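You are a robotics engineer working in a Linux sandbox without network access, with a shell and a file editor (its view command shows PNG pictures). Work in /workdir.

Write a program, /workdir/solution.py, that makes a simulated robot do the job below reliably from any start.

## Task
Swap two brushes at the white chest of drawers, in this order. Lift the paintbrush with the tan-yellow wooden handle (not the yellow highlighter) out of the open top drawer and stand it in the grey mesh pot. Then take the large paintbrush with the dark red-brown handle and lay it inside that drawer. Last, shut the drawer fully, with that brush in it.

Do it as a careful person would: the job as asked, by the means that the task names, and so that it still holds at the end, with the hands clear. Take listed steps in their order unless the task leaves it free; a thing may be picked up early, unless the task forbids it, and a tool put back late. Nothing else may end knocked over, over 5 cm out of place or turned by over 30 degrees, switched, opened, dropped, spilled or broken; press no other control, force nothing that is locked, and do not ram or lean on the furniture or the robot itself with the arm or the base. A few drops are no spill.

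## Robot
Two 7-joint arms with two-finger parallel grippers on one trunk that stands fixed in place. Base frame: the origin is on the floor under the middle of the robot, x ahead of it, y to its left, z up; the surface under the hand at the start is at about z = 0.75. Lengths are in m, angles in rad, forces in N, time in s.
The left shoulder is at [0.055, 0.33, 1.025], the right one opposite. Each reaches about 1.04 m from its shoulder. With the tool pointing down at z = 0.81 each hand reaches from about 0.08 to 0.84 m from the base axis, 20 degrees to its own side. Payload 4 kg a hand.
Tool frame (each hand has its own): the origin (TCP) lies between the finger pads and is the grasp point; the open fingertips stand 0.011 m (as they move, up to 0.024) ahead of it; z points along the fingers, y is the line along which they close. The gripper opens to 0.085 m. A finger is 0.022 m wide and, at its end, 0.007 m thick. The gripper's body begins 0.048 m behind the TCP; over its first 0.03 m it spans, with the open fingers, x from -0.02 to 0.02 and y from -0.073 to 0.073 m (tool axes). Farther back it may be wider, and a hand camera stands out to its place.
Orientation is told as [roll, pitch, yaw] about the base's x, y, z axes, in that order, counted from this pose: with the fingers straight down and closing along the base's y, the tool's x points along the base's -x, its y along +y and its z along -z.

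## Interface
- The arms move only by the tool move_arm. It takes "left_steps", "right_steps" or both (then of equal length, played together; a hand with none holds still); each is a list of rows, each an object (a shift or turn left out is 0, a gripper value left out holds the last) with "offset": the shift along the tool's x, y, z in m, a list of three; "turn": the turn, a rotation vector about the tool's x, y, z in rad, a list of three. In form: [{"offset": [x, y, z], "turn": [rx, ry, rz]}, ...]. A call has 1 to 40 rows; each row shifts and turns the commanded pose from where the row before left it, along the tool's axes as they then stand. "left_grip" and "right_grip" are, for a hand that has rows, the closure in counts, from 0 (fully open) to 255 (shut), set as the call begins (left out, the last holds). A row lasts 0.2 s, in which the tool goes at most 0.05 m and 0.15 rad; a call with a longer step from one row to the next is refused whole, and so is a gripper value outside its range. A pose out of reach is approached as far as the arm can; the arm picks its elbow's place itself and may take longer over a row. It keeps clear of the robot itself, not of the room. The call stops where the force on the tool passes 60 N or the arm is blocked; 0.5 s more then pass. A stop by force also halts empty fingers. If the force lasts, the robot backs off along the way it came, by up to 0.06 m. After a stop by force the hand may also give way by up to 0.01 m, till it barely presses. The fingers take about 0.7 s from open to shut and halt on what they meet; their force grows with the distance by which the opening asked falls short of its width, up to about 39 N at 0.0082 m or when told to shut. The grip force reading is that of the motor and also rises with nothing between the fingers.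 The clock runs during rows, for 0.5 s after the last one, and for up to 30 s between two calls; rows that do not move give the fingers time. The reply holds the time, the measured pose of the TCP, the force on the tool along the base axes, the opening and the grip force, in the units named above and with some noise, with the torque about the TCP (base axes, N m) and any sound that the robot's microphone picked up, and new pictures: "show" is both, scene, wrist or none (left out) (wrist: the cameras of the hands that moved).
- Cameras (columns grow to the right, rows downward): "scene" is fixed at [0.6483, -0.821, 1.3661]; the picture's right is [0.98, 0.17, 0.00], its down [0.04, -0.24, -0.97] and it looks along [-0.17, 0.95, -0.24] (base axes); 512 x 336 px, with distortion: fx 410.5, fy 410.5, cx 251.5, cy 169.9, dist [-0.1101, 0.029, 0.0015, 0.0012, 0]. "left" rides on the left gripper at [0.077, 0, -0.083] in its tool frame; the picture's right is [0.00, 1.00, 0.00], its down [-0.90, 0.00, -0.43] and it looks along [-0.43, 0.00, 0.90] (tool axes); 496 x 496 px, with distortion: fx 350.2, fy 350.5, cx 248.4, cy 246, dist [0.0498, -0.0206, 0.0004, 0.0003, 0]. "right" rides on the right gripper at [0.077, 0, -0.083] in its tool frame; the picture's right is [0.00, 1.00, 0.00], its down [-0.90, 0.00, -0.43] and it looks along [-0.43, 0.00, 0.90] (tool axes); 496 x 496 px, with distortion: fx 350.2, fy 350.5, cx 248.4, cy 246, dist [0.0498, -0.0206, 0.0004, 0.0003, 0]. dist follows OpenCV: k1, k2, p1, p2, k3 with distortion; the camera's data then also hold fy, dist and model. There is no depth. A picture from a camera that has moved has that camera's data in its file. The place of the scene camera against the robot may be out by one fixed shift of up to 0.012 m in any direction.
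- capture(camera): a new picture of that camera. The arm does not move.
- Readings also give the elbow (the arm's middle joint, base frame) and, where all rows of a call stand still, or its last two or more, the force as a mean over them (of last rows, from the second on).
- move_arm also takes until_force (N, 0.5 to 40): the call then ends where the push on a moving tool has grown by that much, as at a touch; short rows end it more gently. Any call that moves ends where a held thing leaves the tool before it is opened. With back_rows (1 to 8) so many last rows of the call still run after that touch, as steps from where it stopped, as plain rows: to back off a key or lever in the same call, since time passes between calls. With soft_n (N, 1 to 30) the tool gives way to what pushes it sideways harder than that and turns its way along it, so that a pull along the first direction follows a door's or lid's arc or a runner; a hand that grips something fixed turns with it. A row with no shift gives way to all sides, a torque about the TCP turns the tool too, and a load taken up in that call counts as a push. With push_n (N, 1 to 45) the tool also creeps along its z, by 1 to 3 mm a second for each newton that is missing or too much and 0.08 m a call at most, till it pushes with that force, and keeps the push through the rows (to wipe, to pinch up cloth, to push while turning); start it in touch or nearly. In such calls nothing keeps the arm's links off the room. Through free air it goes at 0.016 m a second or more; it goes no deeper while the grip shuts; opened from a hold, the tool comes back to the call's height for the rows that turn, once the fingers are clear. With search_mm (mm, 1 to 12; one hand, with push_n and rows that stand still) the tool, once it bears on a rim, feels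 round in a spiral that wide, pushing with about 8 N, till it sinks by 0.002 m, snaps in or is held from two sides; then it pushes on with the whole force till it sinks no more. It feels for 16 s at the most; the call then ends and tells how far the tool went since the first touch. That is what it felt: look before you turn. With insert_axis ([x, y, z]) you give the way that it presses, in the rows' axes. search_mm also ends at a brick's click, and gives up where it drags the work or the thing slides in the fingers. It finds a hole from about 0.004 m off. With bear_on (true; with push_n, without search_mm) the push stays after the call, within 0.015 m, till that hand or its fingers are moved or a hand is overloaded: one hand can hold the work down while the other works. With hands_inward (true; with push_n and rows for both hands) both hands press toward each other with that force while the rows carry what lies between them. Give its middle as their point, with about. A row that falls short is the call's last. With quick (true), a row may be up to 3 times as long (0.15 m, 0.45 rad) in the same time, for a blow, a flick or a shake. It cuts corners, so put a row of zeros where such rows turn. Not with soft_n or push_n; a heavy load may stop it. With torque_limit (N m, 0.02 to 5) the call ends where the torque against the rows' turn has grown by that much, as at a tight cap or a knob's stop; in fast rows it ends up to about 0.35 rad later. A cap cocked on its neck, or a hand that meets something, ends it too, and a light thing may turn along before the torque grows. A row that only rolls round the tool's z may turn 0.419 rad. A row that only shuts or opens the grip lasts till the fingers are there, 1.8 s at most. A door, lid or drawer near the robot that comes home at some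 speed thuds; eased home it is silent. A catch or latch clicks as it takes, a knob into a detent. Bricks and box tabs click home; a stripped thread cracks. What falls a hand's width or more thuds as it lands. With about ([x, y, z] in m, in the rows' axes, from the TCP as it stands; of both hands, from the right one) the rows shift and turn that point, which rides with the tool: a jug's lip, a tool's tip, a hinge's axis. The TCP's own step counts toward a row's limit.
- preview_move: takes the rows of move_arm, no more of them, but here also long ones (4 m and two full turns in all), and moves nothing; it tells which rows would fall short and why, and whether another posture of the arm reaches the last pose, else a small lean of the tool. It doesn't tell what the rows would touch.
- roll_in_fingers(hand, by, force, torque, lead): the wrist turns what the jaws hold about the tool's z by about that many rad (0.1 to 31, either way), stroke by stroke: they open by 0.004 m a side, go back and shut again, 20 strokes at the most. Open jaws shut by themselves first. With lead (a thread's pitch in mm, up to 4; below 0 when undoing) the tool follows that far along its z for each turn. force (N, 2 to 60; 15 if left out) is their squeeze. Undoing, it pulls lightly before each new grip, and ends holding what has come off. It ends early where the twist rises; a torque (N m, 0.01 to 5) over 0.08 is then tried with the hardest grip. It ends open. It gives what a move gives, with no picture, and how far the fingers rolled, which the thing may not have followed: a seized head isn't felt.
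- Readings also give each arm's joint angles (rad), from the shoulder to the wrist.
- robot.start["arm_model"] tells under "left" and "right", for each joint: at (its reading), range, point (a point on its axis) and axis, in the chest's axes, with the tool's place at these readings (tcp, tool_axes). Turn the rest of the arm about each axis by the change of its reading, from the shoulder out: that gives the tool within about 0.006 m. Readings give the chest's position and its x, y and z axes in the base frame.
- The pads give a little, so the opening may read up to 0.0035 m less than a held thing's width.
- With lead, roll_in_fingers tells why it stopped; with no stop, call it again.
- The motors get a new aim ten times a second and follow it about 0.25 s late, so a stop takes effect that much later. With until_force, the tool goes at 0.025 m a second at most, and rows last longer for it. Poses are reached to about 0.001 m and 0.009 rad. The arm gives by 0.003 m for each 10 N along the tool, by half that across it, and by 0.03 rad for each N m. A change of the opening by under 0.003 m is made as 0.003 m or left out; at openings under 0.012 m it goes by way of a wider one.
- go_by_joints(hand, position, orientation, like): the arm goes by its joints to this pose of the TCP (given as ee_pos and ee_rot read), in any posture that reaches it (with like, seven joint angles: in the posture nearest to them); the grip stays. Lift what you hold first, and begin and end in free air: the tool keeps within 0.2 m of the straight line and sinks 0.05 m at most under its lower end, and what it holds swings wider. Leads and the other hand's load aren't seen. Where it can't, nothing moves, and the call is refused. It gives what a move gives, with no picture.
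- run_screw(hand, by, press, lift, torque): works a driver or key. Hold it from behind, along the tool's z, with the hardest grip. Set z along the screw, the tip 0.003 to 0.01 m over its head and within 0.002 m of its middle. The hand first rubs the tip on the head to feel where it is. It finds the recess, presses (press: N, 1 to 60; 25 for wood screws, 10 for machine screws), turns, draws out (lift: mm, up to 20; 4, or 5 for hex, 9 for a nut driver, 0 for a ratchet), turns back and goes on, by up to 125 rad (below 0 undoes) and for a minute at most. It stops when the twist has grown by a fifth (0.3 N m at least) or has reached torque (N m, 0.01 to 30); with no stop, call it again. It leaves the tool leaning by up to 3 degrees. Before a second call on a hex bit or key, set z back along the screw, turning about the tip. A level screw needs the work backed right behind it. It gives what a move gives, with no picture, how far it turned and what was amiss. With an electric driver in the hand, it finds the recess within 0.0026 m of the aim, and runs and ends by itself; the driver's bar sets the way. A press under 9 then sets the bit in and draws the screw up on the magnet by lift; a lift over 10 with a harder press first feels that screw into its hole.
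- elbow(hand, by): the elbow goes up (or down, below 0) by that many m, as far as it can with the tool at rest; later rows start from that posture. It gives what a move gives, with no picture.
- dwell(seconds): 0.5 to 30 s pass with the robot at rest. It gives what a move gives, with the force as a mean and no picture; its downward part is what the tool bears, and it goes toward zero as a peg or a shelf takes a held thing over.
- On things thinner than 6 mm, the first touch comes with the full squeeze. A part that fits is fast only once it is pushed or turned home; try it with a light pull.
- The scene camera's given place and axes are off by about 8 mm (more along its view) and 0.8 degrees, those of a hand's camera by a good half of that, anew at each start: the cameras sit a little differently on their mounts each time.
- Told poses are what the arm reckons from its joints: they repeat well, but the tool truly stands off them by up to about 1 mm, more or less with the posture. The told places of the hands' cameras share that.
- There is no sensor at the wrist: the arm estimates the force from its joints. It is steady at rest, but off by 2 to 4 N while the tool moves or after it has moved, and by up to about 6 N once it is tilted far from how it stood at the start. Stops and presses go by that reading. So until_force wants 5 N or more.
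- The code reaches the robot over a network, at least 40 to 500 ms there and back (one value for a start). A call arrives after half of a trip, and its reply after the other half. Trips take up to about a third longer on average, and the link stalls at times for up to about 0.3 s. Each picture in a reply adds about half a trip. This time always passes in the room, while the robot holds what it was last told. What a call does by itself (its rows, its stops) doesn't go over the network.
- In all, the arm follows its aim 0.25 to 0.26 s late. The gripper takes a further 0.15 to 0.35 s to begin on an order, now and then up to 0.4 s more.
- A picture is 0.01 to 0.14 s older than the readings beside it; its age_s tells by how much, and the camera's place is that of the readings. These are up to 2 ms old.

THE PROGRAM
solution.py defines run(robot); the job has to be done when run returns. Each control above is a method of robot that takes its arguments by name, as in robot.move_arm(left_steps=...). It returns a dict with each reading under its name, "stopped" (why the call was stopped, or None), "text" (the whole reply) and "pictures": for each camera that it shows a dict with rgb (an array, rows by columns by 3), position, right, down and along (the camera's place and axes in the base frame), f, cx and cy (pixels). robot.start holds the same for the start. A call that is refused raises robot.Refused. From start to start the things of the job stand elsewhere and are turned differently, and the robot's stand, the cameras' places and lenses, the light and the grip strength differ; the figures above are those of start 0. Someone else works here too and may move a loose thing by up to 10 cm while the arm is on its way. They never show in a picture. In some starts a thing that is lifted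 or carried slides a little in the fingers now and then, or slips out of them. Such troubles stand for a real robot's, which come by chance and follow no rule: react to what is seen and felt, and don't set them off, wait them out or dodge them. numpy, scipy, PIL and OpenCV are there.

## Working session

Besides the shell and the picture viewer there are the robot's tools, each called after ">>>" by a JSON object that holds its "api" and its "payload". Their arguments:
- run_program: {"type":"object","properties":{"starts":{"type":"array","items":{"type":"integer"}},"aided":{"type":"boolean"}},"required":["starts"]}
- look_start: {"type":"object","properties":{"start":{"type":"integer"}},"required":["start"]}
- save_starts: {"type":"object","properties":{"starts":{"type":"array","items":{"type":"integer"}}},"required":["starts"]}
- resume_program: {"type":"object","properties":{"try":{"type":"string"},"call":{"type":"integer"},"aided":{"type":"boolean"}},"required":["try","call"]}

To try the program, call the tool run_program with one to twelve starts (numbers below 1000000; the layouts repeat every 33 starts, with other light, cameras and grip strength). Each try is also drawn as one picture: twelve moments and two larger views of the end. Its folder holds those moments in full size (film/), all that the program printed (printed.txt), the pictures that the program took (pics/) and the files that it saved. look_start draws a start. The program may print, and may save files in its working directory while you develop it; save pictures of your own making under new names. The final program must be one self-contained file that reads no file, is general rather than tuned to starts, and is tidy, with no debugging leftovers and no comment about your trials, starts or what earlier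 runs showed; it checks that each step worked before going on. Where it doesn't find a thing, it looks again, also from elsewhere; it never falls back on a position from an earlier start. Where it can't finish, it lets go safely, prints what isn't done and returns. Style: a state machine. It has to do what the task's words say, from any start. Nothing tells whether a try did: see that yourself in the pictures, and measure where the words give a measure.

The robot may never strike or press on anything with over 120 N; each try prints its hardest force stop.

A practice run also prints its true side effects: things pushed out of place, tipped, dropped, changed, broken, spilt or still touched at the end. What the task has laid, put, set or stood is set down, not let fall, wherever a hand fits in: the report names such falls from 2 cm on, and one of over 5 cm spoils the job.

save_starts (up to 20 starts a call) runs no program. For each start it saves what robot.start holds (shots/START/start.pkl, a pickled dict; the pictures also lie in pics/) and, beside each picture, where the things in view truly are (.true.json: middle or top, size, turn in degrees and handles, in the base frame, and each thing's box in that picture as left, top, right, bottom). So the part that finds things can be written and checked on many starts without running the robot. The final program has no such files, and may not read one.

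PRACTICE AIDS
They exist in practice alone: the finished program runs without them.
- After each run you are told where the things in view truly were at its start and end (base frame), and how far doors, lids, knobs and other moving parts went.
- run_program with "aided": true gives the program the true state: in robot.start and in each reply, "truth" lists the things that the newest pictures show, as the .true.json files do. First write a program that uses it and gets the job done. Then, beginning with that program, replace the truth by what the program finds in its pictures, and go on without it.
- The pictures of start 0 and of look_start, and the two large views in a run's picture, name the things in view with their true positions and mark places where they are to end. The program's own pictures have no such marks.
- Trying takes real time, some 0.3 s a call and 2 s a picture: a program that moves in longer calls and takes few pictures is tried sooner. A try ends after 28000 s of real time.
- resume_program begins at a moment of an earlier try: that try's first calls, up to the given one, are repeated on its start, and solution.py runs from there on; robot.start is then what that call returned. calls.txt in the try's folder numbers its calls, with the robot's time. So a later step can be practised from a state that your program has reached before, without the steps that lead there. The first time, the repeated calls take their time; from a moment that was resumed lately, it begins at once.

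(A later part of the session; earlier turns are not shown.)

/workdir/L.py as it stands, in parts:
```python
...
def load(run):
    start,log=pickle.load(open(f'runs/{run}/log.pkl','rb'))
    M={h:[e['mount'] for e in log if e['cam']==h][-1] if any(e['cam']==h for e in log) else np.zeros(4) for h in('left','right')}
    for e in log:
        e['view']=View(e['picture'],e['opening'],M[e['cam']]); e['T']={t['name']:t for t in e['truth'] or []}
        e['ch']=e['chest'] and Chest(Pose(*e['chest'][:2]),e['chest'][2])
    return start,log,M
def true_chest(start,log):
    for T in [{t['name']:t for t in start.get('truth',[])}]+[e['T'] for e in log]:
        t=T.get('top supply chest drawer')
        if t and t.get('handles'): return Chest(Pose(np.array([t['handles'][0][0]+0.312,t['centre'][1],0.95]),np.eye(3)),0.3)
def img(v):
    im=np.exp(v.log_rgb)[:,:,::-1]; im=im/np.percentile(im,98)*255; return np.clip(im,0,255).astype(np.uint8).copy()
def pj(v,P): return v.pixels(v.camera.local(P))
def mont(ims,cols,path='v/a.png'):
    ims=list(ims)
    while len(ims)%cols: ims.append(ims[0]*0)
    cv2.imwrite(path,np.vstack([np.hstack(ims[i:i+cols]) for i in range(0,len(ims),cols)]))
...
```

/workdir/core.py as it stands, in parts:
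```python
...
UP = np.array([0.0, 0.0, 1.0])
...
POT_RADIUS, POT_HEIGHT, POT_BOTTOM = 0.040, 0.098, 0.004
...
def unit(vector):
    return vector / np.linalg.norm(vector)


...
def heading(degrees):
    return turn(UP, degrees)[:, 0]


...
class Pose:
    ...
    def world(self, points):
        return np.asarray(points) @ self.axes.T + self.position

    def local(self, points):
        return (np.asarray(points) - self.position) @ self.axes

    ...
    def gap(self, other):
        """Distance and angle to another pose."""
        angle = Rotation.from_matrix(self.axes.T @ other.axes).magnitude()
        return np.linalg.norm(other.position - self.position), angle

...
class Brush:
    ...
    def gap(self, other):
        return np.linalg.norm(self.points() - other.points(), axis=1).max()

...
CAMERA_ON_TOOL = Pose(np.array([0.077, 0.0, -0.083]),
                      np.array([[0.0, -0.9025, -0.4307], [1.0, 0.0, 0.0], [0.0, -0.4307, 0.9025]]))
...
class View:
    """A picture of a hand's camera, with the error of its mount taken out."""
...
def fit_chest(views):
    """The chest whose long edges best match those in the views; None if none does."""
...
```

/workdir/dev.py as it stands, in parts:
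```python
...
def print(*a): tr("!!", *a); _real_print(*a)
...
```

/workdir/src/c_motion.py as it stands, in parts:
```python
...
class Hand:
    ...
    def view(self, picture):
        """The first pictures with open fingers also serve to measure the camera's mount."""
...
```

>>> {"api": "run_program", "payload": {"starts": [1,2,3,4,5,6,7,8,9,10,11,12], "aided": true}}

```text
start 1: the program ran to its end; ended at 198 s after 125 calls; force stops 0; side effects: none; picture: runs/006_start1/film.png
truly, at the start (base frame, m): mop paintbrush middle [0.51, 0.184, 0.775], turned -2.0 degrees; brush pot middle [0.765, 0.1, 0.999], turned -90.0 degrees; large round paintbrush middle [0.675, -0.002, 0.955], turned -90.0 degrees; top supply chest drawer inside top [0.539, 0.2, 0.769], turned -90.0 degrees; top supply chest drawer middle [0.478, 0.2, 0.81], slid to 0.3 (shut 0.0, open 0.343)
truly, at the end (base frame, m): mop paintbrush middle [0.785, 0.089, 1.037], turned -20.0 degrees; brush pot middle [0.765, 0.1, 0.999], turned -90.0 degrees; top supply chest drawer middle [0.778, 0.2, 0.81], slid to -0.0 (shut 0.0, open 0.343); spare rose paint pan middle [0.71, 0.22, 0.955], turned -72.0 degrees; spare sap green paint pan middle [0.71, 0.26, 0.955], turned -82.0 degrees; spare lemon yellow paint pan middle [0.71, 0.3, 0.955], turned -92.0 degrees; spare cerulean paint pan middle [0.71, 0.34, 0.955], turned -102.0 degrees
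truly, parts that move: top supply chest drawer slides from 0 (shut) to 343 (open) mm: 300 at the start, -0 to 300 on the way, -0 at the end
The job is done.
surv find pick insp stan revi find pick insp lay find revi shut | t=198 previews 35 pics 24

start 2: the program ran to its end; ended at 257 s after 133 calls; force stops 0; side effects: none; picture: runs/006_start2/film.png
truly, at the start (base frame, m): mop paintbrush middle [0.51, 0.234, 0.775], turned -2.0 degrees; brush pot middle [0.765, 0.15, 0.999], turned -90.0 degrees; large round paintbrush middle [0.675, 0.049, 0.955], turned -90.0 degrees; top supply chest drawer inside top [0.539, 0.25, 0.769], turned -90.0 degrees; top supply chest drawer middle [0.478, 0.25, 0.81], slid to 0.3 (shut 0.0, open 0.343); ruler middle [0.535, -0.465, 0.751], turned -87.0 degrees
truly, at the end (base frame, m): mop paintbrush middle [0.786, 0.147, 1.037], turned -15.0 degrees; brush pot middle [0.764, 0.15, 0.999], turned -90.0 degrees; top supply chest drawer middle [0.778, 0.25, 0.81], slid to -0.0 (shut 0.0, open 0.343); spare rose paint pan middle [0.71, 0.27, 0.955], turned -72.0 degrees; spare sap green paint pan middle [0.71, 0.31, 0.955], turned -82.0 degrees
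truly, parts that move: top supply chest drawer slides from 0 (shut) to 343 (open) mm: 300 at the start, -0 to 300 on the way, -0 at the end
Could not pick the brush up: it no longer lies where it was seen.
The job is done.
surv find pick reco find pick insp stan revi find pick insp lay find revi shut | t=256 previews 31 pics 28

start 3: the program ran to its end; ended at 300 s after 232 calls; force stops 0; side effects: none; picture: runs/006_start3/film.png
truly, at the start (base frame, m): mop paintbrush middle [0.51, 0.234, 0.775], turned -2.0 degrees; brush pot middle [0.765, 0.15, 0.999], turned -90.0 degrees; large round paintbrush middle [0.675, 0.048, 0.955], turned -90.0 degrees; top supply chest drawer inside top [0.539, 0.25, 0.769], turned -90.0 degrees; top supply chest drawer middle [0.478, 0.25, 0.81], slid to 0.3 (shut 0.0, open 0.343)
truly, at the end (base frame, m): mop paintbrush middle [0.787, 0.149, 1.037], turned -16.0 degrees; brush pot middle [0.764, 0.15, 0.999], turned -90.0 degrees; large round paintbrush middle [0.675, 0.048, 0.955], turned -90.0 degrees; top supply chest drawer inside top [0.539, 0.25, 0.769], turned -90.0 degrees; top supply chest drawer middle [0.478, 0.25, 0.81], slid to 0.3 (shut 0.0, open 0.343); spare rose paint pan middle [0.71, 0.27, 0.955], turned -72.0 degrees; spare masking tape middle [0.649, 0.15, 0.782], turned -90.0 degrees; spare sap green paint pan middle [0.71, 0.31, 0.955], turned -82.0 degrees; spare lemon yellow paint pan middle [0.71, 0.35, 0.955], turned -92.0 degrees; spare viridian paint pan middle [0.475, 0.16, 0.774], turned -75.0 degrees; spare violet paint pan middle [0.475, 0.19, 0.774], turned -98.0 degrees; spare burnt sienna paint pan middle [0.442, 0.16, 0.774], turned -81.0 degrees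; old round paintbrush middle [0.51, 0.26, 0.773], turned 1.0 degrees; spare yellow ochre paint pan middle [0.442, 0.19, 0.774], turned -104.0 degrees; spare scarlet paint pan middle [0.409, 0.16, 0.774], turned -87.0 degrees; spare ultramarine paint pan middle [0.409, 0.19, 0.774], turned -110.0 degrees
truly, parts that move: top supply chest drawer slides from 0 (shut) to 343 (open) mm: 300 at the start, 300 to 300 on the way, 300 at the end
Could not pick the brush up: a finger came down on something.
Could not pick the brush up: a finger came down on something.
Could not pick the brush up: a finger came down on something.
Could not pick the brush up: a finger came down on something.
Could not pick the brush up: a finger came down on something.
Could not pick the brush up: a finger came down on something.
Could not pick the brush up: a finger came down on something.
Could not pick the brush up: a finger came down on something.
Could not pick the brush up: a finger came down on something.
Not done: lay the red-brown brush in the drawer; shut the drawer.
surv find pick insp stan revi find pick reco find pick reco find pick reco find pick reco find pick reco find pick reco find pick reco find pick reco find pick reco give | t=300 previews 53 pics 50

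start 4: the program ran to its end; ended at 213 s after 117 calls; force stops 0; side effects: none; picture: runs/006_start4/film.png
truly, at the start (base frame, m): mop paintbrush middle [0.51, 0.184, 0.775], turned -2.0 degrees; brush pot middle [0.765, 0.1, 0.999], turned -90.0 degrees; large round paintbrush middle [0.675, -0.002, 0.955], turned -90.0 degrees; top supply chest drawer inside top [0.539, 0.2, 0.769], turned -90.0 degrees; top supply chest drawer middle [0.478, 0.2, 0.81], slid to 0.3 (shut 0.0, open 0.343)
truly, at the end (base frame, m): mop paintbrush middle [0.786, 0.091, 1.037], turned -22.0 degrees; brush pot middle [0.765, 0.1, 0.999], turned -90.0 degrees; top supply chest drawer middle [0.778, 0.2, 0.81], slid to -0.0 (shut 0.0, open 0.343); spare rose paint pan middle [0.71, 0.22, 0.955], turned -72.0 degrees; spare sap green paint pan middle [0.71, 0.26, 0.955], turned -82.0 degrees; spare lemon yellow paint pan middle [0.71, 0.3, 0.955], turned -92.0 degrees; spare cerulean paint pan middle [0.71, 0.34, 0.955], turned -102.0 degrees
truly, parts that move: top supply chest drawer slides from 0 (shut) to 343 (open) mm: 300 at the start, -0 to 300 on the way, -0 at the end
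The job is done.
surv find pick insp stan revi find pick insp lay find revi shut | t=213 previews 27 pics 24

start 5: the program ran to its end; ended at 272 s after 173 calls; force stops 0; side effects: none; picture: runs/006_start5/film.png
truly, at the start (base frame, m): mop paintbrush middle [0.51, 0.234, 0.775], turned -2.0 degrees; brush pot middle [0.765, 0.15, 0.999], turned -90.0 degrees; large round paintbrush middle [0.675, 0.049, 0.955], turned -90.0 degrees; top supply chest drawer inside top [0.539, 0.25, 0.769], turned -90.0 degrees; top supply chest drawer middle [0.478, 0.25, 0.81], slid to 0.3 (shut 0.0, open 0.343); ruler middle [0.535, -0.465, 0.751], turned -87.0 degrees
truly, at the end (base frame, m): mop paintbrush middle [0.788, 0.15, 1.038], turned -16.0 degrees; brush pot middle [0.765, 0.15, 0.999], turned -90.0 degrees; top supply chest drawer middle [0.778, 0.25, 0.81], slid to -0.0 (shut 0.0, open 0.343); spare rose paint pan middle [0.71, 0.27, 0.955], turned -72.0 degrees; spare sap green paint pan middle [0.71, 0.31, 0.955], turned -82.0 degrees; spare lemon yellow paint pan middle [0.71, 0.35, 0.955], turned -92.0 degrees
truly, parts that move: top supply chest drawer slides from 0 (shut) to 343 (open) mm: 300 at the start, -0 to 300 on the way, -0 at the end; second supply chest drawer slides from 0 (shut) to 343 (open) mm: 0 at the start, 0 to 0 on the way, 0 at the end
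Could not stand the brush in the pot: the pot and the brush do not show together.
Could not stand the brush in the pot: the pot and the brush do not show together.
Could not stand the brush in the pot: the pot and the brush do not show together.
Could not stand the brush in the pot: the pot and the brush do not show together.
The job is done.
surv find pick insp stan reco insp stan reco insp stan reco insp stan reco insp stan revi find pick insp lay find revi shut | t=272 previews 51 pics 36

start 6: the program ran to its end; ended at 510 s after 307 calls; force stops 0; side effects: none; picture: runs/006_start6/film.png
truly, at the start (base frame, m): mop paintbrush middle [0.51, 0.234, 0.775], turned -2.0 degrees; brush pot middle [0.765, 0.15, 0.999], turned -90.0 degrees; large round paintbrush middle [0.675, 0.048, 0.955], turned -90.0 degrees; top supply chest drawer inside top [0.539, 0.25, 0.769], turned -90.0 degrees; top supply chest drawer middle [0.478, 0.25, 0.81], slid to 0.3 (shut 0.0, open 0.343)
truly, at the end (base frame, m): mop paintbrush middle [0.788, 0.151, 1.038], turned -14.0 degrees; brush pot middle [0.765, 0.15, 0.999], turned -90.0 degrees; top supply chest drawer middle [0.778, 0.25, 0.81], slid to 0.0 (shut 0.0, open 0.343); spare rose paint pan middle [0.71, 0.27, 0.955], turned -72.0 degrees; spare sap green paint pan middle [0.71, 0.31, 0.955], turned -82.0 degrees; spare lemon yellow paint pan middle [0.71, 0.35, 0.955], turned -92.0 degrees
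truly, parts that move: top supply chest drawer slides from 0 (shut) to 343 (open) mm: 300 at the start, -0 to 300 on the way, 0 at the end
Could not pick the brush up: it no longer lies where it was seen.
The brush cannot be stood in the pot as it is held.
Could not pick the brush up: a finger came down on something.
Could not pick the brush up: a finger came down on something.
Could not pick the brush up: a finger came down on something.
Could not pick the brush up: a finger came down on something.
Could not pick the brush up: a finger came down on something.
Could not pick the brush up: a finger came down on something.
Could not pick the brush up: a finger came down on something.
The job is done.
surv find pick reco find pick insp stan lay find pick insp stan revi find pick reco find pick reco find pick reco find pick reco find pick reco find pick reco find pick reco find pick insp lay find revi shut | t=510 previews 69 pics 63

start 7: the program ran to its end; ended at 191 s after 121 calls; force stops 0; side effects: none; picture: runs/006_start7/film.png
truly, at the start (base frame, m): mop paintbrush middle [0.46, 0.234, 0.775], turned -2.0 degrees; brush pot middle [0.715, 0.15, 0.999], turned -90.0 degrees; large round paintbrush middle [0.625, 0.049, 0.955], turned -90.0 degrees; top supply chest drawer inside top [0.489, 0.25, 0.769], turned -90.0 degrees; top supply chest drawer middle [0.428, 0.25, 0.81], slid to 0.3 (shut 0.0, open 0.343); ruler middle [0.485, -0.465, 0.751], turned -87.0 degrees; sponge middle [0.6, -0.39, 0.766]; spare sap green paint pan middle [0.66, 0.31, 0.955], turned -82.0 degrees; spare lemon yellow paint pan middle [0.66, 0.35, 0.955], turned -92.0 degrees; spare rose paint pan middle [0.66, 0.27, 0.955], turned -72.0 degrees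; spare cerulean paint pan middle [0.66, 0.39, 0.955], turned -102.0 degrees
truly, at the end (base frame, m): mop paintbrush middle [0.736, 0.148, 1.037], turned -17.0 degrees; brush pot middle [0.714, 0.15, 0.999], turned -90.0 degrees; top supply chest drawer middle [0.728, 0.25, 0.81], slid to -0.0 (shut 0.0, open 0.343); spare rose paint pan middle [0.66, 0.27, 0.955], turned -72.0 degrees; spare sap green paint pan middle [0.66, 0.31, 0.955], turned -82.0 degrees; spare lemon yellow paint pan middle [0.66, 0.35, 0.955], turned -92.0 degrees; spare cerulean paint pan middle [0.66, 0.39, 0.955], turned -102.0 degrees
truly, parts that move: top supply chest drawer slides from 0 (shut) to 343 (open) mm: 300 at the start, -0 to 300 on the way, -0 at the end
The job is done.
surv find pick insp stan revi find pick insp lay find revi shut | t=191 previews 28 pics 25

start 8: the program ran to its end; ended at 206 s after 117 calls; force stops 0; side effects: none; picture: runs/006_start8/film.png
truly, at the start (base frame, m): mop paintbrush middle [0.51, 0.234, 0.775], turned -2.0 degrees; brush pot middle [0.765, 0.15, 0.999], turned -90.0 degrees; large round paintbrush middle [0.675, 0.048, 0.955], turned -90.0 degrees; top supply chest drawer inside top [0.539, 0.25, 0.769], turned -90.0 degrees; top supply chest drawer middle [0.478, 0.25, 0.81], slid to 0.3 (shut 0.0, open 0.343)
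truly, at the end (base frame, m): mop paintbrush middle [0.786, 0.14, 1.037], turned -17.0 degrees; brush pot middle [0.765, 0.15, 0.999], turned -90.0 degrees; top supply chest drawer middle [0.778, 0.25, 0.81], slid to -0.0 (shut 0.0, open 0.343); spare rose paint pan middle [0.71, 0.27, 0.955], turned -72.0 degrees; spare sap green paint pan middle [0.71, 0.31, 0.955], turned -82.0 degrees; spare lemon yellow paint pan middle [0.71, 0.35, 0.955], turned -92.0 degrees; spare cerulean paint pan middle [0.71, 0.39, 0.955], turned -102.0 degrees
truly, parts that move: top supply chest drawer slides from 0 (shut) to 343 (open) mm: 300 at the start, -0 to 300 on the way, -0 at the end
The job is done.
surv find pick insp stan revi find pick insp lay find revi shut | t=206 previews 27 pics 24

start 9: the program ran to its end; ended at 327 s after 206 calls; force stops 0; side effects: brush was dropped, not set down; large round paintbrush was let fall 22 cm into its place; picture: runs/006_start9/film.png
truly, at the start (base frame, m): mop paintbrush middle [0.51, 0.284, 0.775], turned -2.0 degrees; brush pot middle [0.765, 0.2, 0.999], turned -90.0 degrees; large round paintbrush middle [0.675, 0.099, 0.955], turned -90.0 degrees; top supply chest drawer inside top [0.539, 0.3, 0.769], turned -90.0 degrees; top supply chest drawer middle [0.478, 0.3, 0.81], slid to 0.3 (shut 0.0, open 0.343); ruler middle [0.535, -0.415, 0.751], turned -87.0 degrees
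truly, at the end (base frame, m): mop paintbrush middle [0.777, 0.199, 1.037], turned -9.0 degrees; brush pot middle [0.755, 0.201, 0.999], turned -90.0 degrees; large round paintbrush middle [0.572, 0.284, 0.78], turned -92.0 degrees; top supply chest drawer inside top [0.539, 0.3, 0.769], turned -90.0 degrees; top supply chest drawer middle [0.478, 0.3, 0.81], slid to 0.3 (shut 0.0, open 0.343); spare viridian paint pan middle [0.475, 0.21, 0.774], turned -75.0 degrees; spare violet paint pan middle [0.475, 0.24, 0.774], turned -98.0 degrees; old round paintbrush middle [0.51, 0.31, 0.774], turned 1.0 degrees; spare masking tape middle [0.649, 0.2, 0.782], turned -90.0 degrees; pen middle [0.483, 0.356, 0.774], turned 4.0 degrees; highlighter middle [0.471, 0.388, 0.778], turned 1.0 degrees; marker pen middle [0.459, 0.42, 0.778], turned -2.0 degrees; watercolour paper block middle [0.519, 0.54, 0.774], turned -88.0 degrees; notebook middle [0.78, 0.58, 0.956], turned -96.0 degrees
truly, parts that move: top supply chest drawer slides from 0 (shut) to 343 (open) mm: 300 at the start, 300 to 300 on the way, 300 at the end; second supply chest drawer slides from 0 (shut) to 343 (open) mm: 0 at the start, 0 to 0 on the way, 0 at the end
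Could not see how the brush sits in the fingers: stopped in row 11 (left hand): the held thing left the tool; the commanded pose is now the measured one.
The red-brown brush has slipped out of the fingers.
Could not pick the brush up: it no longer lies where it was seen.
Could not pick the brush up: it no longer lies where it was seen.
Could not pick the brush up: it no longer lies where it was seen.
Could not pick the brush up: it no longer lies where it was seen.
Could not pick the brush up: it no longer lies where it was seen.
Could not pick the brush up: it no longer lies where it was seen.
Could not pick the brush up: it no longer lies where it was seen.
Could not pick the brush up: it no longer lies where it was seen.
Not done: lay the red-brown brush in the drawer; shut the drawer.
surv find pick insp stan revi find pick insp reco find pick reco find pick reco find pick reco find pick reco find pick reco find pick reco find pick reco find pick reco give | t=327 previews 51 pics 50

start 10: the program ran to its end; ended at 425 s after 354 calls; force stops 0; side effects: brush is still touched; unit drawer4 is still touched; picture: runs/006_start10/film.png
truly, at the start (base frame, m): mop paintbrush middle [0.51, 0.234, 0.775], turned -2.0 degrees; brush pot middle [0.765, 0.15, 0.999], turned -90.0 degrees; large round paintbrush middle [0.675, 0.048, 0.955], turned -90.0 degrees; top supply chest drawer inside top [0.539, 0.25, 0.769], turned -90.0 degrees; top supply chest drawer middle [0.478, 0.25, 0.81], slid to 0.3 (shut 0.0, open 0.343)
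truly, at the end (base frame, m): mop paintbrush middle [0.79, 0.149, 1.038], turned -16.0 degrees; brush pot middle [0.767, 0.151, 0.999], turned -89.0 degrees; large round paintbrush middle [0.485, 0.027, 0.782], turned -135.0 degrees; top supply chest drawer middle [0.478, 0.25, 0.81], slid to 0.3 (shut 0.0, open 0.343); spare viridian paint pan middle [0.475, 0.16, 0.774], turned -75.0 degrees; spare burnt sienna paint pan middle [0.442, 0.16, 0.774], turned -81.0 degrees; spare scarlet paint pan middle [0.409, 0.16, 0.774], turned -87.0 degrees; spare violet paint pan middle [0.475, 0.19, 0.774], turned -98.0 degrees; spare yellow ochre paint pan middle [0.442, 0.19, 0.774], turned -104.0 degrees; spare ultramarine paint pan middle [0.409, 0.19, 0.774], turned -110.0 degrees; spare masking tape middle [0.649, 0.15, 0.782], turned -90.0 degrees; old round paintbrush middle [0.51, 0.26, 0.773], turned 1.0 degrees; pen middle [0.483, 0.306, 0.774], turned 4.0 degrees; highlighter middle [0.471, 0.338, 0.778], turned 1.0 degrees; marker pen middle [0.459, 0.37, 0.778], turned -2.0 degrees; spare rose paint pan middle [0.71, 0.27, 0.955], turned -72.0 degrees
truly, parts that move: top supply chest drawer slides from 0 (shut) to 343 (open) mm: 300 at the start, 300 to 300 on the way, 300 at the end
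Could not pick the brush up: a finger came down on something.
Could not pick the brush up: a finger came down on something.
Could not pick the brush up: a finger came down on something.
Could not pick the brush up: a finger came down on something.
Could not pick the brush up: a finger came down on something.
Could not pick the brush up: a finger came down on something.
Could not pick the brush up: a finger came down on something.
Could not lay the brush in the drawer: the brush came down on something.
Could not lay the brush in the drawer: the brush came down on something.
Could not lay the brush in the drawer: the hand finds no room in the drawer.
Could not lay the brush in the drawer: the hand finds no room in the drawer.
Could not lay the brush in the drawer: the hand finds no room in the drawer.
Could not lay the brush in the drawer: the hand finds no room in the drawer.
Could not lay the brush in the drawer: the hand finds no room in the drawer.
Could not lay the brush in the drawer: the hand finds no room in the drawer.
Could not lay the brush in the drawer: the brush came down on something.
Could not let go safely: the brush came down on something.
Not done: lay the red-brown brush in the drawer; shut the drawer.
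surv find pick insp stan revi find pick reco find pick reco find pick reco find pick reco find pick reco find pick reco find pick reco find pick insp lay reco insp lay reco insp lay reco insp lay reco insp lay reco insp lay reco insp lay reco insp lay reco insp lay reco give lay | t=425 previews 137 pics 56

start 11: the program ran to its end; ended at 219 s after 133 calls; force stops 0; side effects: none; picture: runs/006_start11/film.png
truly, at the start (base frame, m): mop paintbrush middle [0.51, 0.234, 0.775], turned -2.0 degrees; brush pot middle [0.765, 0.15, 0.999], turned -90.0 degrees; large round paintbrush middle [0.675, 0.048, 0.955], turned -90.0 degrees; top supply chest drawer inside top [0.539, 0.25, 0.769], turned -90.0 degrees; top supply chest drawer middle [0.478, 0.25, 0.81], slid to 0.3 (shut 0.0, open 0.343)
truly, at the end (base frame, m): mop paintbrush middle [0.787, 0.144, 1.038], turned -14.0 degrees; brush pot middle [0.765, 0.15, 0.999], turned -90.0 degrees; top supply chest drawer middle [0.778, 0.25, 0.81], slid to 0.0 (shut 0.0, open 0.343); spare rose paint pan middle [0.71, 0.27, 0.955], turned -72.0 degrees; spare sap green paint pan middle [0.71, 0.31, 0.955], turned -82.0 degrees; spare lemon yellow paint pan middle [0.71, 0.35, 0.955], turned -92.0 degrees; spare cerulean paint pan middle [0.71, 0.39, 0.955], turned -102.0 degrees
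truly, parts that move: top supply chest drawer slides from 0 (shut) to 343 (open) mm: 300 at the start, -0 to 300 on the way, 0 at the end
Could not pick the brush up: it no longer lies where it was seen.
The job is done.
surv find pick insp stan revi find pick reco find pick insp lay find revi shut | t=219 previews 31 pics 28

start 12: the program ran to its end; ended at 223 s after 133 calls; force stops 0; side effects: none; picture: runs/006_start12/film.png
truly, at the start (base frame, m): mop paintbrush middle [0.51, 0.184, 0.775], turned -2.0 degrees; brush pot middle [0.765, 0.1, 0.999], turned -90.0 degrees; large round paintbrush middle [0.675, -0.002, 0.955], turned -90.0 degrees; top supply chest drawer inside top [0.539, 0.2, 0.769], turned -90.0 degrees; top supply chest drawer middle [0.478, 0.2, 0.81], slid to 0.3 (shut 0.0, open 0.343)
truly, at the end (base frame, m): mop paintbrush middle [0.772, 0.093, 1.037], turned -21.0 degrees; brush pot middle [0.752, 0.104, 0.999], turned -91.0 degrees; top supply chest drawer middle [0.778, 0.2, 0.81], slid to 0.0 (shut 0.0, open 0.343); spare rose paint pan middle [0.71, 0.22, 0.955], turned -72.0 degrees; spare sap green paint pan middle [0.71, 0.26, 0.955], turned -82.0 degrees; spare lemon yellow paint pan middle [0.71, 0.3, 0.955], turned -92.0 degrees; spare cerulean paint pan middle [0.71, 0.34, 0.955], turned -102.0 degrees
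truly, parts that move: top supply chest drawer slides from 0 (shut) to 343 (open) mm: 300 at the start, -0 to 300 on the way, 0 at the end
Could not pick the brush up: it no longer lies where it was seen.
The job is done.
surv find pick insp stan revi find pick reco find pick insp lay find revi shut | t=223 previews 31 pics 28
```

```bash
cd /workdir; for i in 1 2 3 4 5 6 7 8 9 10 11 12; do f=runs/006_start$i/trace.txt; echo "$i $(grep fit_chest $f | tail -1 | cut -c17-) | short $(grep 'lower short' $f | awk '{printf "%s ",$3}') | $(grep ' push' $f | awk '{printf "%s/%s ",$3,$5}')"; grep MOVED $f | grep -v '1\.0[0-9]*\] ->' | cut -c1-130; done
```

```text
1 [618.  196.8 955. ] yaw -0.0 open 0.297 ERR [-2.  -3.2  5. ] | short -4.8 -5.2 -5.1 -3.2  | True/-2.7 False/-2.8 
2 [620.9 246.8 948. ] yaw -0.2 open 0.300 ERR [ 0.9 -3.2 -2. ] | short 3.0 -1.1 2.5 2.3  | True/0.3 False/0.4 
   MOVED mop paintbrush [0.51, 0.234, 0.775] -> [0.465, 0.232, 0.775] -2.0 1
3 [622.9 244.9 944. ] yaw -0.2 open 0.303 ERR [ 2.9 -5.1 -6. ] | short -1.8 6.2 6.0 6.0 6.1 6.3 6.1 5.9 6.2 5.3 5.9  | 
4 [621.3 198.7 951. ] yaw 0.2 open 0.298 ERR [ 1.3 -1.3  1. ] | short -0.4 -1.6 -0.9 1.7  | True/1.0 False/0.8 
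5 [621.1 248.1 948. ] yaw 0.2 open 0.300 ERR [ 1.1 -1.9 -2. ] | short 1.8 3.9 1.1 7.1  | True/1.0 False/1.0 
6 [616.5 246.  944. ] yaw 0.6 open 0.300 ERR [-3.5 -4.  -6. ] | short -1.6 10.6 -2.2 8.2 4.8 4.8 4.7 4.8 4.9 4.8 4.8 4.3 8.6  | True/-2.0 False/-2.2 
   MOVED mop paintbrush [0.51, 0.234, 0.775] -> [0.565, 0.227, 0.775] -2.0 1
7 [572.9 247.1 945. ] yaw -0.2 open 0.302 ERR [ 2.9 -2.9 -5. ] | short 4.4 5.8 -2.7 7.0  | True/1.7 False/1.8 
8 [617.1 249.7 949. ] yaw 0.2 open 0.298 ERR [-2.9 -0.3 -1. ] | short 1.0 -2.3 0.5 1.9  | True/-2.9 False/-3.1 
9 [621.  301.1 948. ] yaw 0.2 open 0.300 ERR [ 1.   1.1 -2. ] | short 2.6 -1.9 2.5  | 
   MOVED brush pot [0.765, 0.2, 0.999] -> [0.755, 0.201, 0.999] -90.0 0
   MOVED large round paintbrush [0.675, 0.099, 0.955] -> [0.572, 0.284, 0.78] -92.0 69
10 [621.9 244.8 943. ] yaw -0.2 open 0.303 ERR [ 1.9 -5.2 -7. ] | short 0.4 6.2 8.3 8.1 8.0 8.1 8.3 8.0 8.3 3.2 15.8 16.3 16.0 16.0  | 
11 [620.9 249.2 947. ] yaw -0.2 open 0.301 ERR [ 0.9 -0.8 -3. ] | short 3.5 2.2 3.0 3.7  | True/-0.3 False/-0.2 
   MOVED large round paintbrush [0.675, 0.048, 0.955] -> [0.651, 0.131, 0.955] -90.0 1
12 [623.3 200.7 948. ] yaw 0.2 open 0.301 ERR [ 3.3  0.7 -2. ] | short 2.2 -3.6 -2.2 1.3  | True/2.9 False/3.0 
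   MOVED brush pot [0.765, 0.1, 0.999] -> [0.752, 0.104, 0.999] -91.0 0
```

```bash
cd /workdir && awk '/== pick red/{n++} n==1||n==2' runs/006_start9/trace.txt | cut -c1-175 | sed 's/ J \[.*E \[[^]]*\]//' | head -48; echo; awk '/== stand/{n++} /== review/{if(n)exit} n' runs/006_start12/trace.txt | sed 's/ J \[.*E \[[^]]*\]//' | cut -c1-175
```

```text
== pick red-brown brush t=107
   110 l 1r left_grip=192 -> [ 637.7  101.  1179.6] [ -0. -20.   0.] op 0.0211 F [-0.5 -0.1  0.2]  
      plan_grasp [125.  -1. -12.   0.] route 1 cpu 0.2
   114 l 17r -> [ 676.5   89.4 1018.6] [ 1. 12. 90.] op 0.0211 F [0.9 0.1 1.3]  
   115 l 1r -> [ 676.7   89.6 1018.9] [-0. 12. 90.] op 0.0211 F [ 0.5 -0.3  0.1]  
   pic 16pick left
      find_brush_near mid [675.8  98.6 953.2] dir -89.8/0.0 ERR [ 0.8 -0.4 -1.8] true -90.0/1
   116 l 1r -> [ 675.7   90.5 1019. ] [-0. 12. 90.] op 0.0211 F [ 0.8  0.6 -0.1]  
   119 l 9r until_force=7.0 -> [676.3  90.6 986.2] [ 0. 12. 91.] op 0.0211 F [1.5 0.2 0.7]  
   122 l 13r until_force=7.0 -> [675.5  90.8 976.2] [ 0. 12. 91.] op 0.0211 F [ 1.6 -0.3  1.4] stopped in row 12 (
      lower short 2.5 cpu 0.0
   pic 17pick left
      find_brush_near mid [675.8  99.6 953.2] dir -90.0/-0.0 ERR [ 0.8  0.6 -1.8] true -90.0/1
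   123 l 1r left_grip=255 -> [675.6  90.7 976.5] [ 0. 12. 90.] op 0.0112 F [ 1.3 -0.4  0.6]  
   125 l 4r -> [ 675.6   90.2 1021. ] [ 0. 12. 90.] op 0.0112 F [-0.2 -0.6 -1.9]  
== inspect red-brown brush t=125
   128 l 19r -> [ 567.3  148.6 1041.3] [-3.  6. 34.] op 0.0000 F [ 1.9 -0.7 -0.2] stopped in row 11 (left hand): t
!! Could not see how the brush sits in the fingers: stopped in row 11 (left hand): the held thing left the tool; the commanded pose is now the measured one.
== recover red-brown brush t=128
!! The red-brown brush has slipped out of the fingers.
== find red-brown brush t=128
   130 l 1r left_grip=0 -> [ 567.2  148.5 1041.1] [-3.  6. 34.] op 0.0851 F [ 1.7 -0.5 -0.3]  
   132 l 7r -> [ 494.4  251.2 1170.6] [-0.  8.  0.] op 0.0851 F [-0.7  0.3  1.3]  
   MOVED large round paintbrush [0.675, 0.099, 0.955] -> [0.572, 0.284, 0.78] -92.0 69
   pic 18find left
      find_pot None
   135 l 6r -> [ 510.3  287.2 1017.1] [ 0. -0.  0.] op 0.0851 F [0.5 0.2 1. ]  
   pic 19find left
      find_brush_near mid [576.6 284.4 772.2] dir -93.8/-0.0 ERR [ 4.6  0.4 -7.8] true -92.0/69
   137 l 4r -> [ 619.6  281.8 1016.6] [-0.  0. -0.] op 0.0851 F [-0.2 -0.5  0.1]  
   pic 20find left
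      find_brush_near mid [574.3 284.5 772.2] dir -92.4/0.0 ERR [ 2.3  0.5 -7.8] true -92.0/69
      triangulate mid [573.7 283.8 778.7] dir -92.0/-4.2 ERR [ 1.7 -0.2 -1.3] true -92.0/69
== pick red-brown brush t=137
   139 l 1r left_grip=192 -> [ 620.   282.5 1017.9] [-0.  0. -0.] op 0.0211 F [ 0.2  0.  -0.2]  
      plan_grasp [139.  -1.  36.   0.] route 1 cpu 0.3
   144 l 17r -> [ 531.1  201.9 1018.2] [ -0. -40.  88.] op 0.0211 F [1.1 0.4 1.4]  
   147 l 12r -> [571.2 204.1 842.8] [  1. -40.  88.] op 0.0211 F [-3.  -0.7  0.1]  
   pic 21pick left
      find_brush_near None
!! Could not pick the brush up: it no longer lies where it was seen.
== recover red-brown brush t=147
   151 l 16r -> [ 529.5  202.8 1017.8] [ -0. -40.  88.] op 0.0211 F [-1.3 -1.8  0.6]  
== find red-brown brush t=151
   153 l 1r left_grip=0 -> [ 529.6  202.7 1017.7] [ -0. -40.  88.] op 0.0851 F [-1.2 -1.9  0.6]  
   157 l 18r -> [ 495.6  250.7 1169.9] [-0.  8.  0.] op 0.0851 F [ 0.6  1.5 -0.7]  
   pic 22find left
      find_pot None

== stand tan brush t=52
      plan_stand route 1 cpu 0.0
   56 l 13r -> [ 825.4   83.2 1222.2] [  0. -68. -18.] op 0.0107 F [ 0.  -2.8 -0.2]  
   preview right hand would fall short: row 1 (row 1: joint 7 at its end (1 is at the shoulder); short by 0.032 m and 0.0 rad; another posture of the a
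   59 r 7r -> [ 610.7  -42.1 1266.5] [  0. -50.  42.] op 0.0853 F [2.9 2.  0.5]  
   pic 9stan right
      measure_mount [  1.2  -4.   -1.5 -10.8]
      find_held_brush hold 141.7 z 14.5 rot -1.4 mid [ 824.2   83.6 1176.7] dir -18.0/69.9 ERR [-3.8  1.6 -3.3] true -18.0/69
      find_pot [763.2  98.7 948. ] ERR [-1.8 -1.3 -2. ]
      plan_stand route 1 cpu 0.0
   61 l 1r -> [ 823.8   78.8 1217.3] [  0. -69. -18.] op 0.0107 F [ 0.7 -3.2 -0.6]  
   68 l 31r until_force=7.0 -> [ 783.4   92.4 1101.9] [  0. -68. -18.] op 0.0107 F [-0.6 -4.1  0.3]  
   72 l 16r until_force=7.0 -> [ 776.7   93.9 1087.2] [ -0. -69. -18.] op 0.0104 F [ 0.6 -3.  -0.8] stopped in row 16 (left hand): the force on the tool changed by as muc 
      lower short -3.6 cpu 0.0
   MOVED brush pot [0.765, 0.1, 0.999] -> [0.752, 0.104, 0.999] -91.0 0
   pic 10stan right
      measure_mount [  1.1  -4.1  -1.5 -11.3]
      find_pot [750.6 104.1 948. ] ERR [-1.4  0.1 -2. ]
   74 l 1r -> [ 777.3   93.7 1088.1] [ -0. -69. -18.] op 0.0104 F [-1.1 -4.1 -2.1]  
   75 l 1r left_grip=165 -> [ 777.3   93.7 1088.2] [ -0. -69. -18.] op 0.0304 F [-1.1 -4.1 -2.1]  
   77 l 6r -> [ 706.4  117.2 1119. ] [ -0. -68. -18.] op 0.0304 F [ 0.3 -2.9 -1.6]  
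```

```bash
cd /workdir && python L.py 006_start9 3 18 19 21
```

```text
(no output)
```

View /workdir/v/a.png

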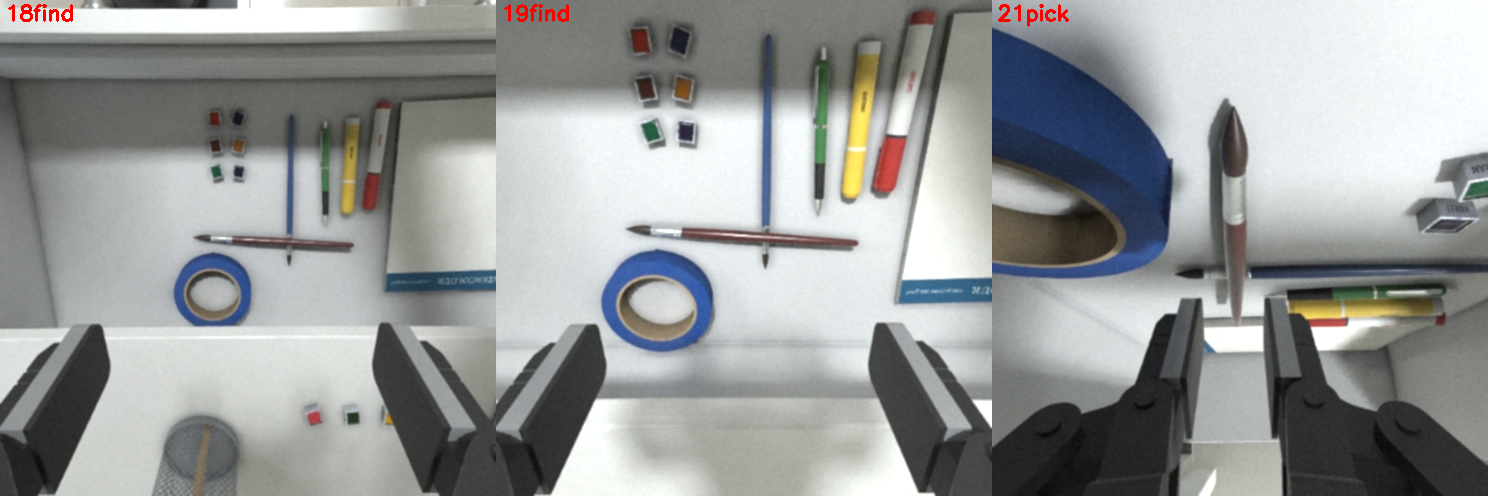

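```bash
cd /workdir && cat > t2.py <<'EOF'
from L import *
from scipy.optimize import least_squares
from multiprocessing import Pool
def mount_pose(error):
    return Pose(error[:3], Rotation.from_rotvec(error[3:] if len(error)==6 else [0,0,error[3]]).as_matrix())
import L; L.mount_pose=mount_pose
def rays(view,pix):
    K=np.array([[view.focal[0],0,view.centre[0]],[0,view.focal[1],view.centre[1]],[0,0,1]])
    p=cv2.undistortPoints(pix.reshape(-1,1,2),K,view.distortion)[:,0]
    r=np.column_stack([p,np.ones(len(p))]); return r/np.linalg.norm(r,axis=1,keepdims=True)
def rot_from_matches(pics,shift):
    V=[View(p,0.0852,np.zeros(4)) for p in pics]
    sift=cv2.SIFT_create(1500,contrastThreshold=0.015,enable_precise_upscale=True); F=[]
    for v in V:
        g=cv2.normalize(np.exp(v.log_rgb.mean(2)/2),None,0,255,cv2.NORM_MINMAX,cv2.CV_8U)
        k,d=sift.detectAndCompute(g,cv2.erode(v.open_area,np.ones((15,15),np.uint8))); F.append((rays(v,np.array([x.pt for x in k])),d))
    P=[]
    for i,j in itertools.combinations(range(len(V)),2):
        if V[i].camera.gap(V[j].camera)[0]<0.04: continue
        m=[a for a,b in cv2.BFMatcher().knnMatch(F[i][1],F[j][1],2) if a.distance<0.75*b.distance]
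        P.append((V[i].camera,V[j].camera,F[i][0][[a.queryIdx for a in m]],F[j][0][[a.trainIdx for a in m]]))
    def res(r):
        R=Rotation.from_rotvec(r).as_matrix(); out=[]
        for a,b,ra,rb in P:
            base=unit(b.world(shift)-a.world(shift)); wa,wb=ra@R.T@a.axes.T,rb@R.T@b.axes.T
            na,nb=np.cross(base,wa),np.cross(base,wb)
            out.append((na*wb).sum(1)/np.sqrt((na**2).sum(1)+(nb**2).sum(1)))
        return np.concatenate(out+[r*0.1])/0.001
    f=least_squares(res,np.zeros(3),loss='cauchy',f_scale=3,x_scale=0.01); f=least_squares(res,f.x,loss='cauchy',f_scale=0.7,x_scale=0.01)
    good=np.abs(f.fun)<2
    return f.x,good.sum(),len(good),np.sqrt(np.diag(np.linalg.inv(f.jac.T@f.jac)))*0.7
def job(run):
    start,log,M=load(run); ch=true_chest(start,log); t0=time.time()
    pics=[start['pictures']['left']]+[e['picture'] for e in log if e['tag'].endswith('surv')]
    r,n,N,sd=rot_from_matches(pics,M['left'][:3]); t0=time.time()-t0
    more=[e['picture'] for e in log if e['cam']=='left' and e['opening']>0.08 and e['tag'][-4:] in('find','revi')][:7]
    r2=rot_from_matches(more,M['left'][:3])
    # keep the fingers where they were: move the camera round the pads' middle
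    c=CAMERA_ON_TOOL.local([0,0,0.0]); old=mount_pose(M['left']).local(c); R=Rotation.from_rotvec(r).as_matrix()
    m=np.concatenate([c-R@old,r])
    c2=fit_chest([View(p,0.0852,m) for p in pics])
    return f"{run} old {M['left']*1000} rot {r*1000} n {n}/{N} sd {sd*1000} | other {r2[0]*1000} {r2[1]} | err {(c2.frame.position-ch.frame.position)*1000} yaw {c2.yaw:.1f} {c2.opening:.3f} {t0:.1f}s"
if __name__=='__main__':
    for l in Pool(6).map(job,['005_start0']+[f'006_start{i}' for i in range(1,13)]): print(l[4:])
EOF
nproc; python -c "import cv2;print(cv2.__version__)"; OMP_NUM_THREADS=1 python t2.py
```

```text
2
4.12.0
start0 old [ 1.7  2.7  7.1 -2.3] rot [-2.   8.1  9.2] n 121/322 sd [3.1 3.2 2.6] | other [-3.2  7.5 11.2] 197 | err [-3.2 -1.8  1. ] yaw 0.2 0.297 1.3s
start1 old [-0.7 -2.3  4.9  4.2] rot [3.5 5.8 4.9] n 216/348 sd [2.2 2.9 2. ] | other [2.6 4.8 3.2] 215 | err [-4.  -1.8  5. ] yaw -0.0 0.296 0.9s
start2 old [-3.4  0.1  2.   0.3] rot [-10.3   6.4   2.3] n 223/384 sd [2.2 1.8 1.3] | other [-4.6  4.3 -3.8] 508 | err [3.9 0.2 1. ] yaw -0.2 0.300 1.2s
start3 old [-3.1 -1.8 -0.1 -1.2] rot [-1.3  0.6 -9.3] n 231/374 sd [2.  2.9 2. ] | other [-6.6  7.4 -2.1] 230 | err [ 1.1 -5.3 -3. ] yaw 0.2 0.301 1.3s
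start4 old [ 5.6 -1.6 -0.4 -3.7] rot [6.4 3.3 1.7] n 251/427 sd [2.1 2.1 1.3] | other [ 0.6  5.4 -0.4] 203 | err [ 1.  -0.5 -3. ] yaw -0.0 0.300 0.8s
start5 old [ 3.   1.  -3.4 -1.5] rot [-3.1  2.8  2.3] n 203/383 sd [2.2 2.7 1.9] | other [-5.3  2.9  0.4] 219 | err [ 2.  -1.1 -1. ] yaw -0.0 0.300 1.1s
start6 old [-0.7 -1.2  0.7 12.6] rot [-8.2  6.5 12.6] n 147/296 sd [2.7 2.5 2.1] | other [-8.6 -0.2  8.8] 598 | err [-1.  -1.2 -3. ] yaw -0.0 0.300 1.3s
start7 old [ 0.3 -1.9 -3.8  6.6] rot [-2.4  3.3  3.5] n 250/429 sd [2.  1.9 1.3] | other [-3.4  5.   0.7] 252 | err [ 3.  -0.4 -4. ] yaw -0.0 0.301 0.5s
start8 old [-3.9  1.  -5.4 -0.3] rot [-14.4   7.9   5.4] n 182/428 sd [2.3 2.3 1.6] | other [-5.6  2.3  0.5] 213 | err [-2.  4.  6.] yaw -0.0 0.296 1.2s
start9 old [ 2.6 -1.6  6.   4.5] rot [  3.  -14.3  -2.4] n 99/248 sd [3.4 3.2 2.4] | other [-5.2  0.7  5.2] 189 | err [-0.  -7.7 -2. ] yaw 0.2 0.300 0.6s
start10 old [ 0.6  2.8  0.5 -5.6] rot [ -2.    0.8 -13.9] n 215/342 sd [2.4 2.4 1.7] | other [-13.3   6.4  -5.2] 186 | err [ 0.2 -5.6 -4. ] yaw 0.2 0.300 0.8s
start11 old [ 2.6 -1.9  6.6 -4.8] rot [-4.9 -0.1 -6.8] n 212/375 sd [1.8 1.8 1.3] | other [-4.8 -0.3 -5. ] 237 | err [ 1. -2. -1.] yaw -0.0 0.299 0.9s
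start12 old [ 0.8 -2.  -2.4 -5. ] rot [ 1.6 -4.5 -3.3] n 278/412 sd [1.6 1.9 1.2] | other [ 3.5 -1.  -5. ] 263 | err [ 2.  -1.8 -1. ] yaw -0.0 0.300 0.8s
```

```bash
cd /workdir && for i in 1 2 3 4 5 6 7 8 9 10 11 12; do f=runs/006_start$i/trace.txt; echo "$i pot: $(awk '/^== /{s=$2} s=="stand"&&/find_pot/' $f | sed 's/.*ERR//; s/.*None/None/' | uniq | head -4| tr '\n' ' ')"; echo "   held: $(grep find_held $f | sed 's/.*find_held_brush//; s/mid.*ERR//; s/true.*//' | head -5 | tr '\n' '|')"; done; grep -n "pic\|find_pot\|find_held" runs/006_start5/trace.txt | sed -n 12,26p | cut -c1-60
```

```text
1 pot:  [ 1.  -2.2  5. ]  [ 0.5 -1.7  5. ] 
   held:  hold 132.2 z 14.9 rot -0.5  [-0.8 -0.4  3.6] | hold 131.8 z 20.0 rot -0.3  [ 1.  -0.9 -0.3] | hold 121.6 z 21.9 rot 22.8  [ 4.  -1.2  3.6] |
2 pot:  [ 3.   1.8 -2. ]  [ 1.5  0.8 -2. ] 
   held:  hold 138.8 z 18.8 rot -0.3  [-3.1  0.6  0.4] | hold 138.8 z 20.5 rot -0.4  [ 1.3 -0.4 -2.7] | hold 121.6 z 22.0 rot 11.1  [ 0.6 -0.4 -0.2] |
3 pot:  [ 4.5  5.3 -6. ]  [ 4.5  4.8 -6. ]  [ 3.5  4.3 -6. ] 
   held:  hold 138.1 z 18.1 rot 0.0  [-4.1  1.5  0.7] | hold 135.7 z 16.1 rot 0.2  [-2.8  0.6 -0.5] | hold 135.3 z 16.2 rot 0.1  [-2.9  0.4 -1.1] |
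4 pot:  [-0.3  0.7  1. ]  [-1.4  0.7  1. ] 
   held:  hold 137.6 z 15.5 rot -0.9  [-3.   0.7  3.1] | hold 136.5 z 16.6 rot -0.6  [-2.1 -0.  -1.3] | hold 116.6 z 20.8 rot 23.4  [-0.   0.5  2.9] |
5 pot: None  [ 2.5  2.6 -2. ] None 
   held:  hold 139.3 z 13.4 rot -1.0  [-3.3  0.3  5.3] | hold 134.2 z 14.6 rot -0.8  [-3.1 -0.5  1.1] | hold 135.1 z 15.4 rot -0.9  [-2.5  0.4  0. ] | hold 140.4 z 13.7 rot -1.1  [-4.6  1.6  3.8] | hold 135.5 z 17.9 rot -0.8  [-0.7 -0.1 -1.2] |
6 pot:  [ 9.9  6.6 -6. ]  [ 7.9  3.7 -6. ]  [ 7.9  5.6 -6. ] 
   held:  hold 124.9 z 17.5 rot 23.9  [-0.9 -0.7  4.1] | hold 130.5 z 15.3 rot 0.2  [-0.2  0.7  3. ] | hold 129.8 z 20.9 rot 0.0  [ 1.1 -0.9  0. ] | hold 128.8 z 19.5 rot -0.0  [ 0.5 -1.7 -0.4] | hold 59.5 z 18.4 rot -0.8  [ 2.6 -0.4  3.4] |
7 pot:  [ 2.   5.6 -5. ]  [ 3.   4.6 -5. ] None 
   held:  hold 142.8 z 14.8 rot -0.7  [-3.7  0.8  2.5] | hold 139.1 z 15.1 rot -0.5  [-2.6  1.1 -0.4] | hold 138.7 z 16.9 rot -0.6  [-0.7  1.7 -1.1] | hold 123.9 z 16.3 rot -0.2  [0.  1.1 2.3] |
8 pot:  [ 1.   0.2 -1. ]  [ 0.5  1.2 -1. ] 
   held:  hold 136.5 z 17.8 rot 0.1  [-3.3  1.2  0.9] | hold 136.7 z 20.6 rot -0.2  [ 1.9  0.3 -3.3] | hold 116.0 z 20.3 rot 11.5  [ 0.9 -0.   0.4] |
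9 pot:  [ 3.8  1.6 -2. ]  [ 2.3  1.1 -2. ] 
   held:  hold 143.5 z 16.1 rot -1.2  [-4.7  0.8  2.8] | hold 140.0 z 15.6 rot -1.6  [-3.3  1.1  0.7] |
10 pot:  [10.5 11.3 -7. ]  [10.  10.8 -7. ]  [10.1 11.3 -7. ] 
   held:  hold 139.1 z 17.2 rot -0.8  [-4.   0.8  1.6] | hold 138.7 z 15.5 rot -0.9  [-3.8 -0.3 -2.3] | hold 138.8 z 14.8 rot -0.8  [-3.5 -0.3 -2.1] | hold 87.7 z 15.1 rot 25.0  [-2.4  1.1  0.9] | hold 88.3 z 14.6 rot 25.5  [-1.9  0.6  1.3] |
11 pot:  [ 0.   0.7 -3. ]  [-0.5  1.7 -3. ] 
   held:  hold 142.3 z 16.8 rot -0.8  [-4.7  0.7  1. ] | hold 140.1 z 16.0 rot -0.8  [-2.3  1.4 -2.9] | hold 123.7 z 21.2 rot -13.4  [-1.2 -0.  -0.2] |
12 pot:  [-1.8 -1.3 -2. ]  [-1.4  0.1 -2. ] 
   held:  hold 143.9 z 18.9 rot -1.5  [-5.9  1.6 -1.8] | hold 141.7 z 14.5 rot -1.4  [-3.8  1.6 -3.3] | hold 111.0 z 26.4 rot 26.5  [-1.7  1.1 -1.9] |
45:   pic 8insp right
47:      find_held_brush hold 139.3 z 13.4 rot -1.0 mid [ 43
53:   pic 9stan right
55:      find_held_brush hold 134.2 z 14.6 rot -0.8 mid [ 82
56:      find_pot None
58:   pic 10stan right
60:      find_held_brush hold 135.1 z 15.4 rot -0.9 mid [ 82
61:      find_pot None
67:   pic 11insp right
68:      find_held_brush hold 140.4 z 13.7 rot -1.1 mid [ 43
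74:   pic 12stan right
75:      find_held_brush hold 135.5 z 17.9 rot -0.8 mid [ 83
76:      find_pot None
78:   pic 13stan right
79:      find_held_brush hold 135.6 z 16.5 rot -0.9 mid [ 82
```

```bash
cd /workdir && python - <<'EOF'
from L import *
ims=[]
for run,i in (('006_start5',9),('006_start5',10),('006_start7',11)):
    start,log,M=load(run); e=log[i]; im=img(e['view']); pot=np.array(e['T']['brush pot']['centre'])-[0,0,.049]
    for h in (0,POT_HEIGHT):
        for p in pj(e['view'],pot+h*UP+POT_RADIUS*np.array([heading(a) for a in range(0,360,20)])): cv2.circle(im,tuple(p.astype(int)),1,(0,0,255),-1)
    ims.append(im)
mont(ims,3)
EOF
```

```text
(no output)
```

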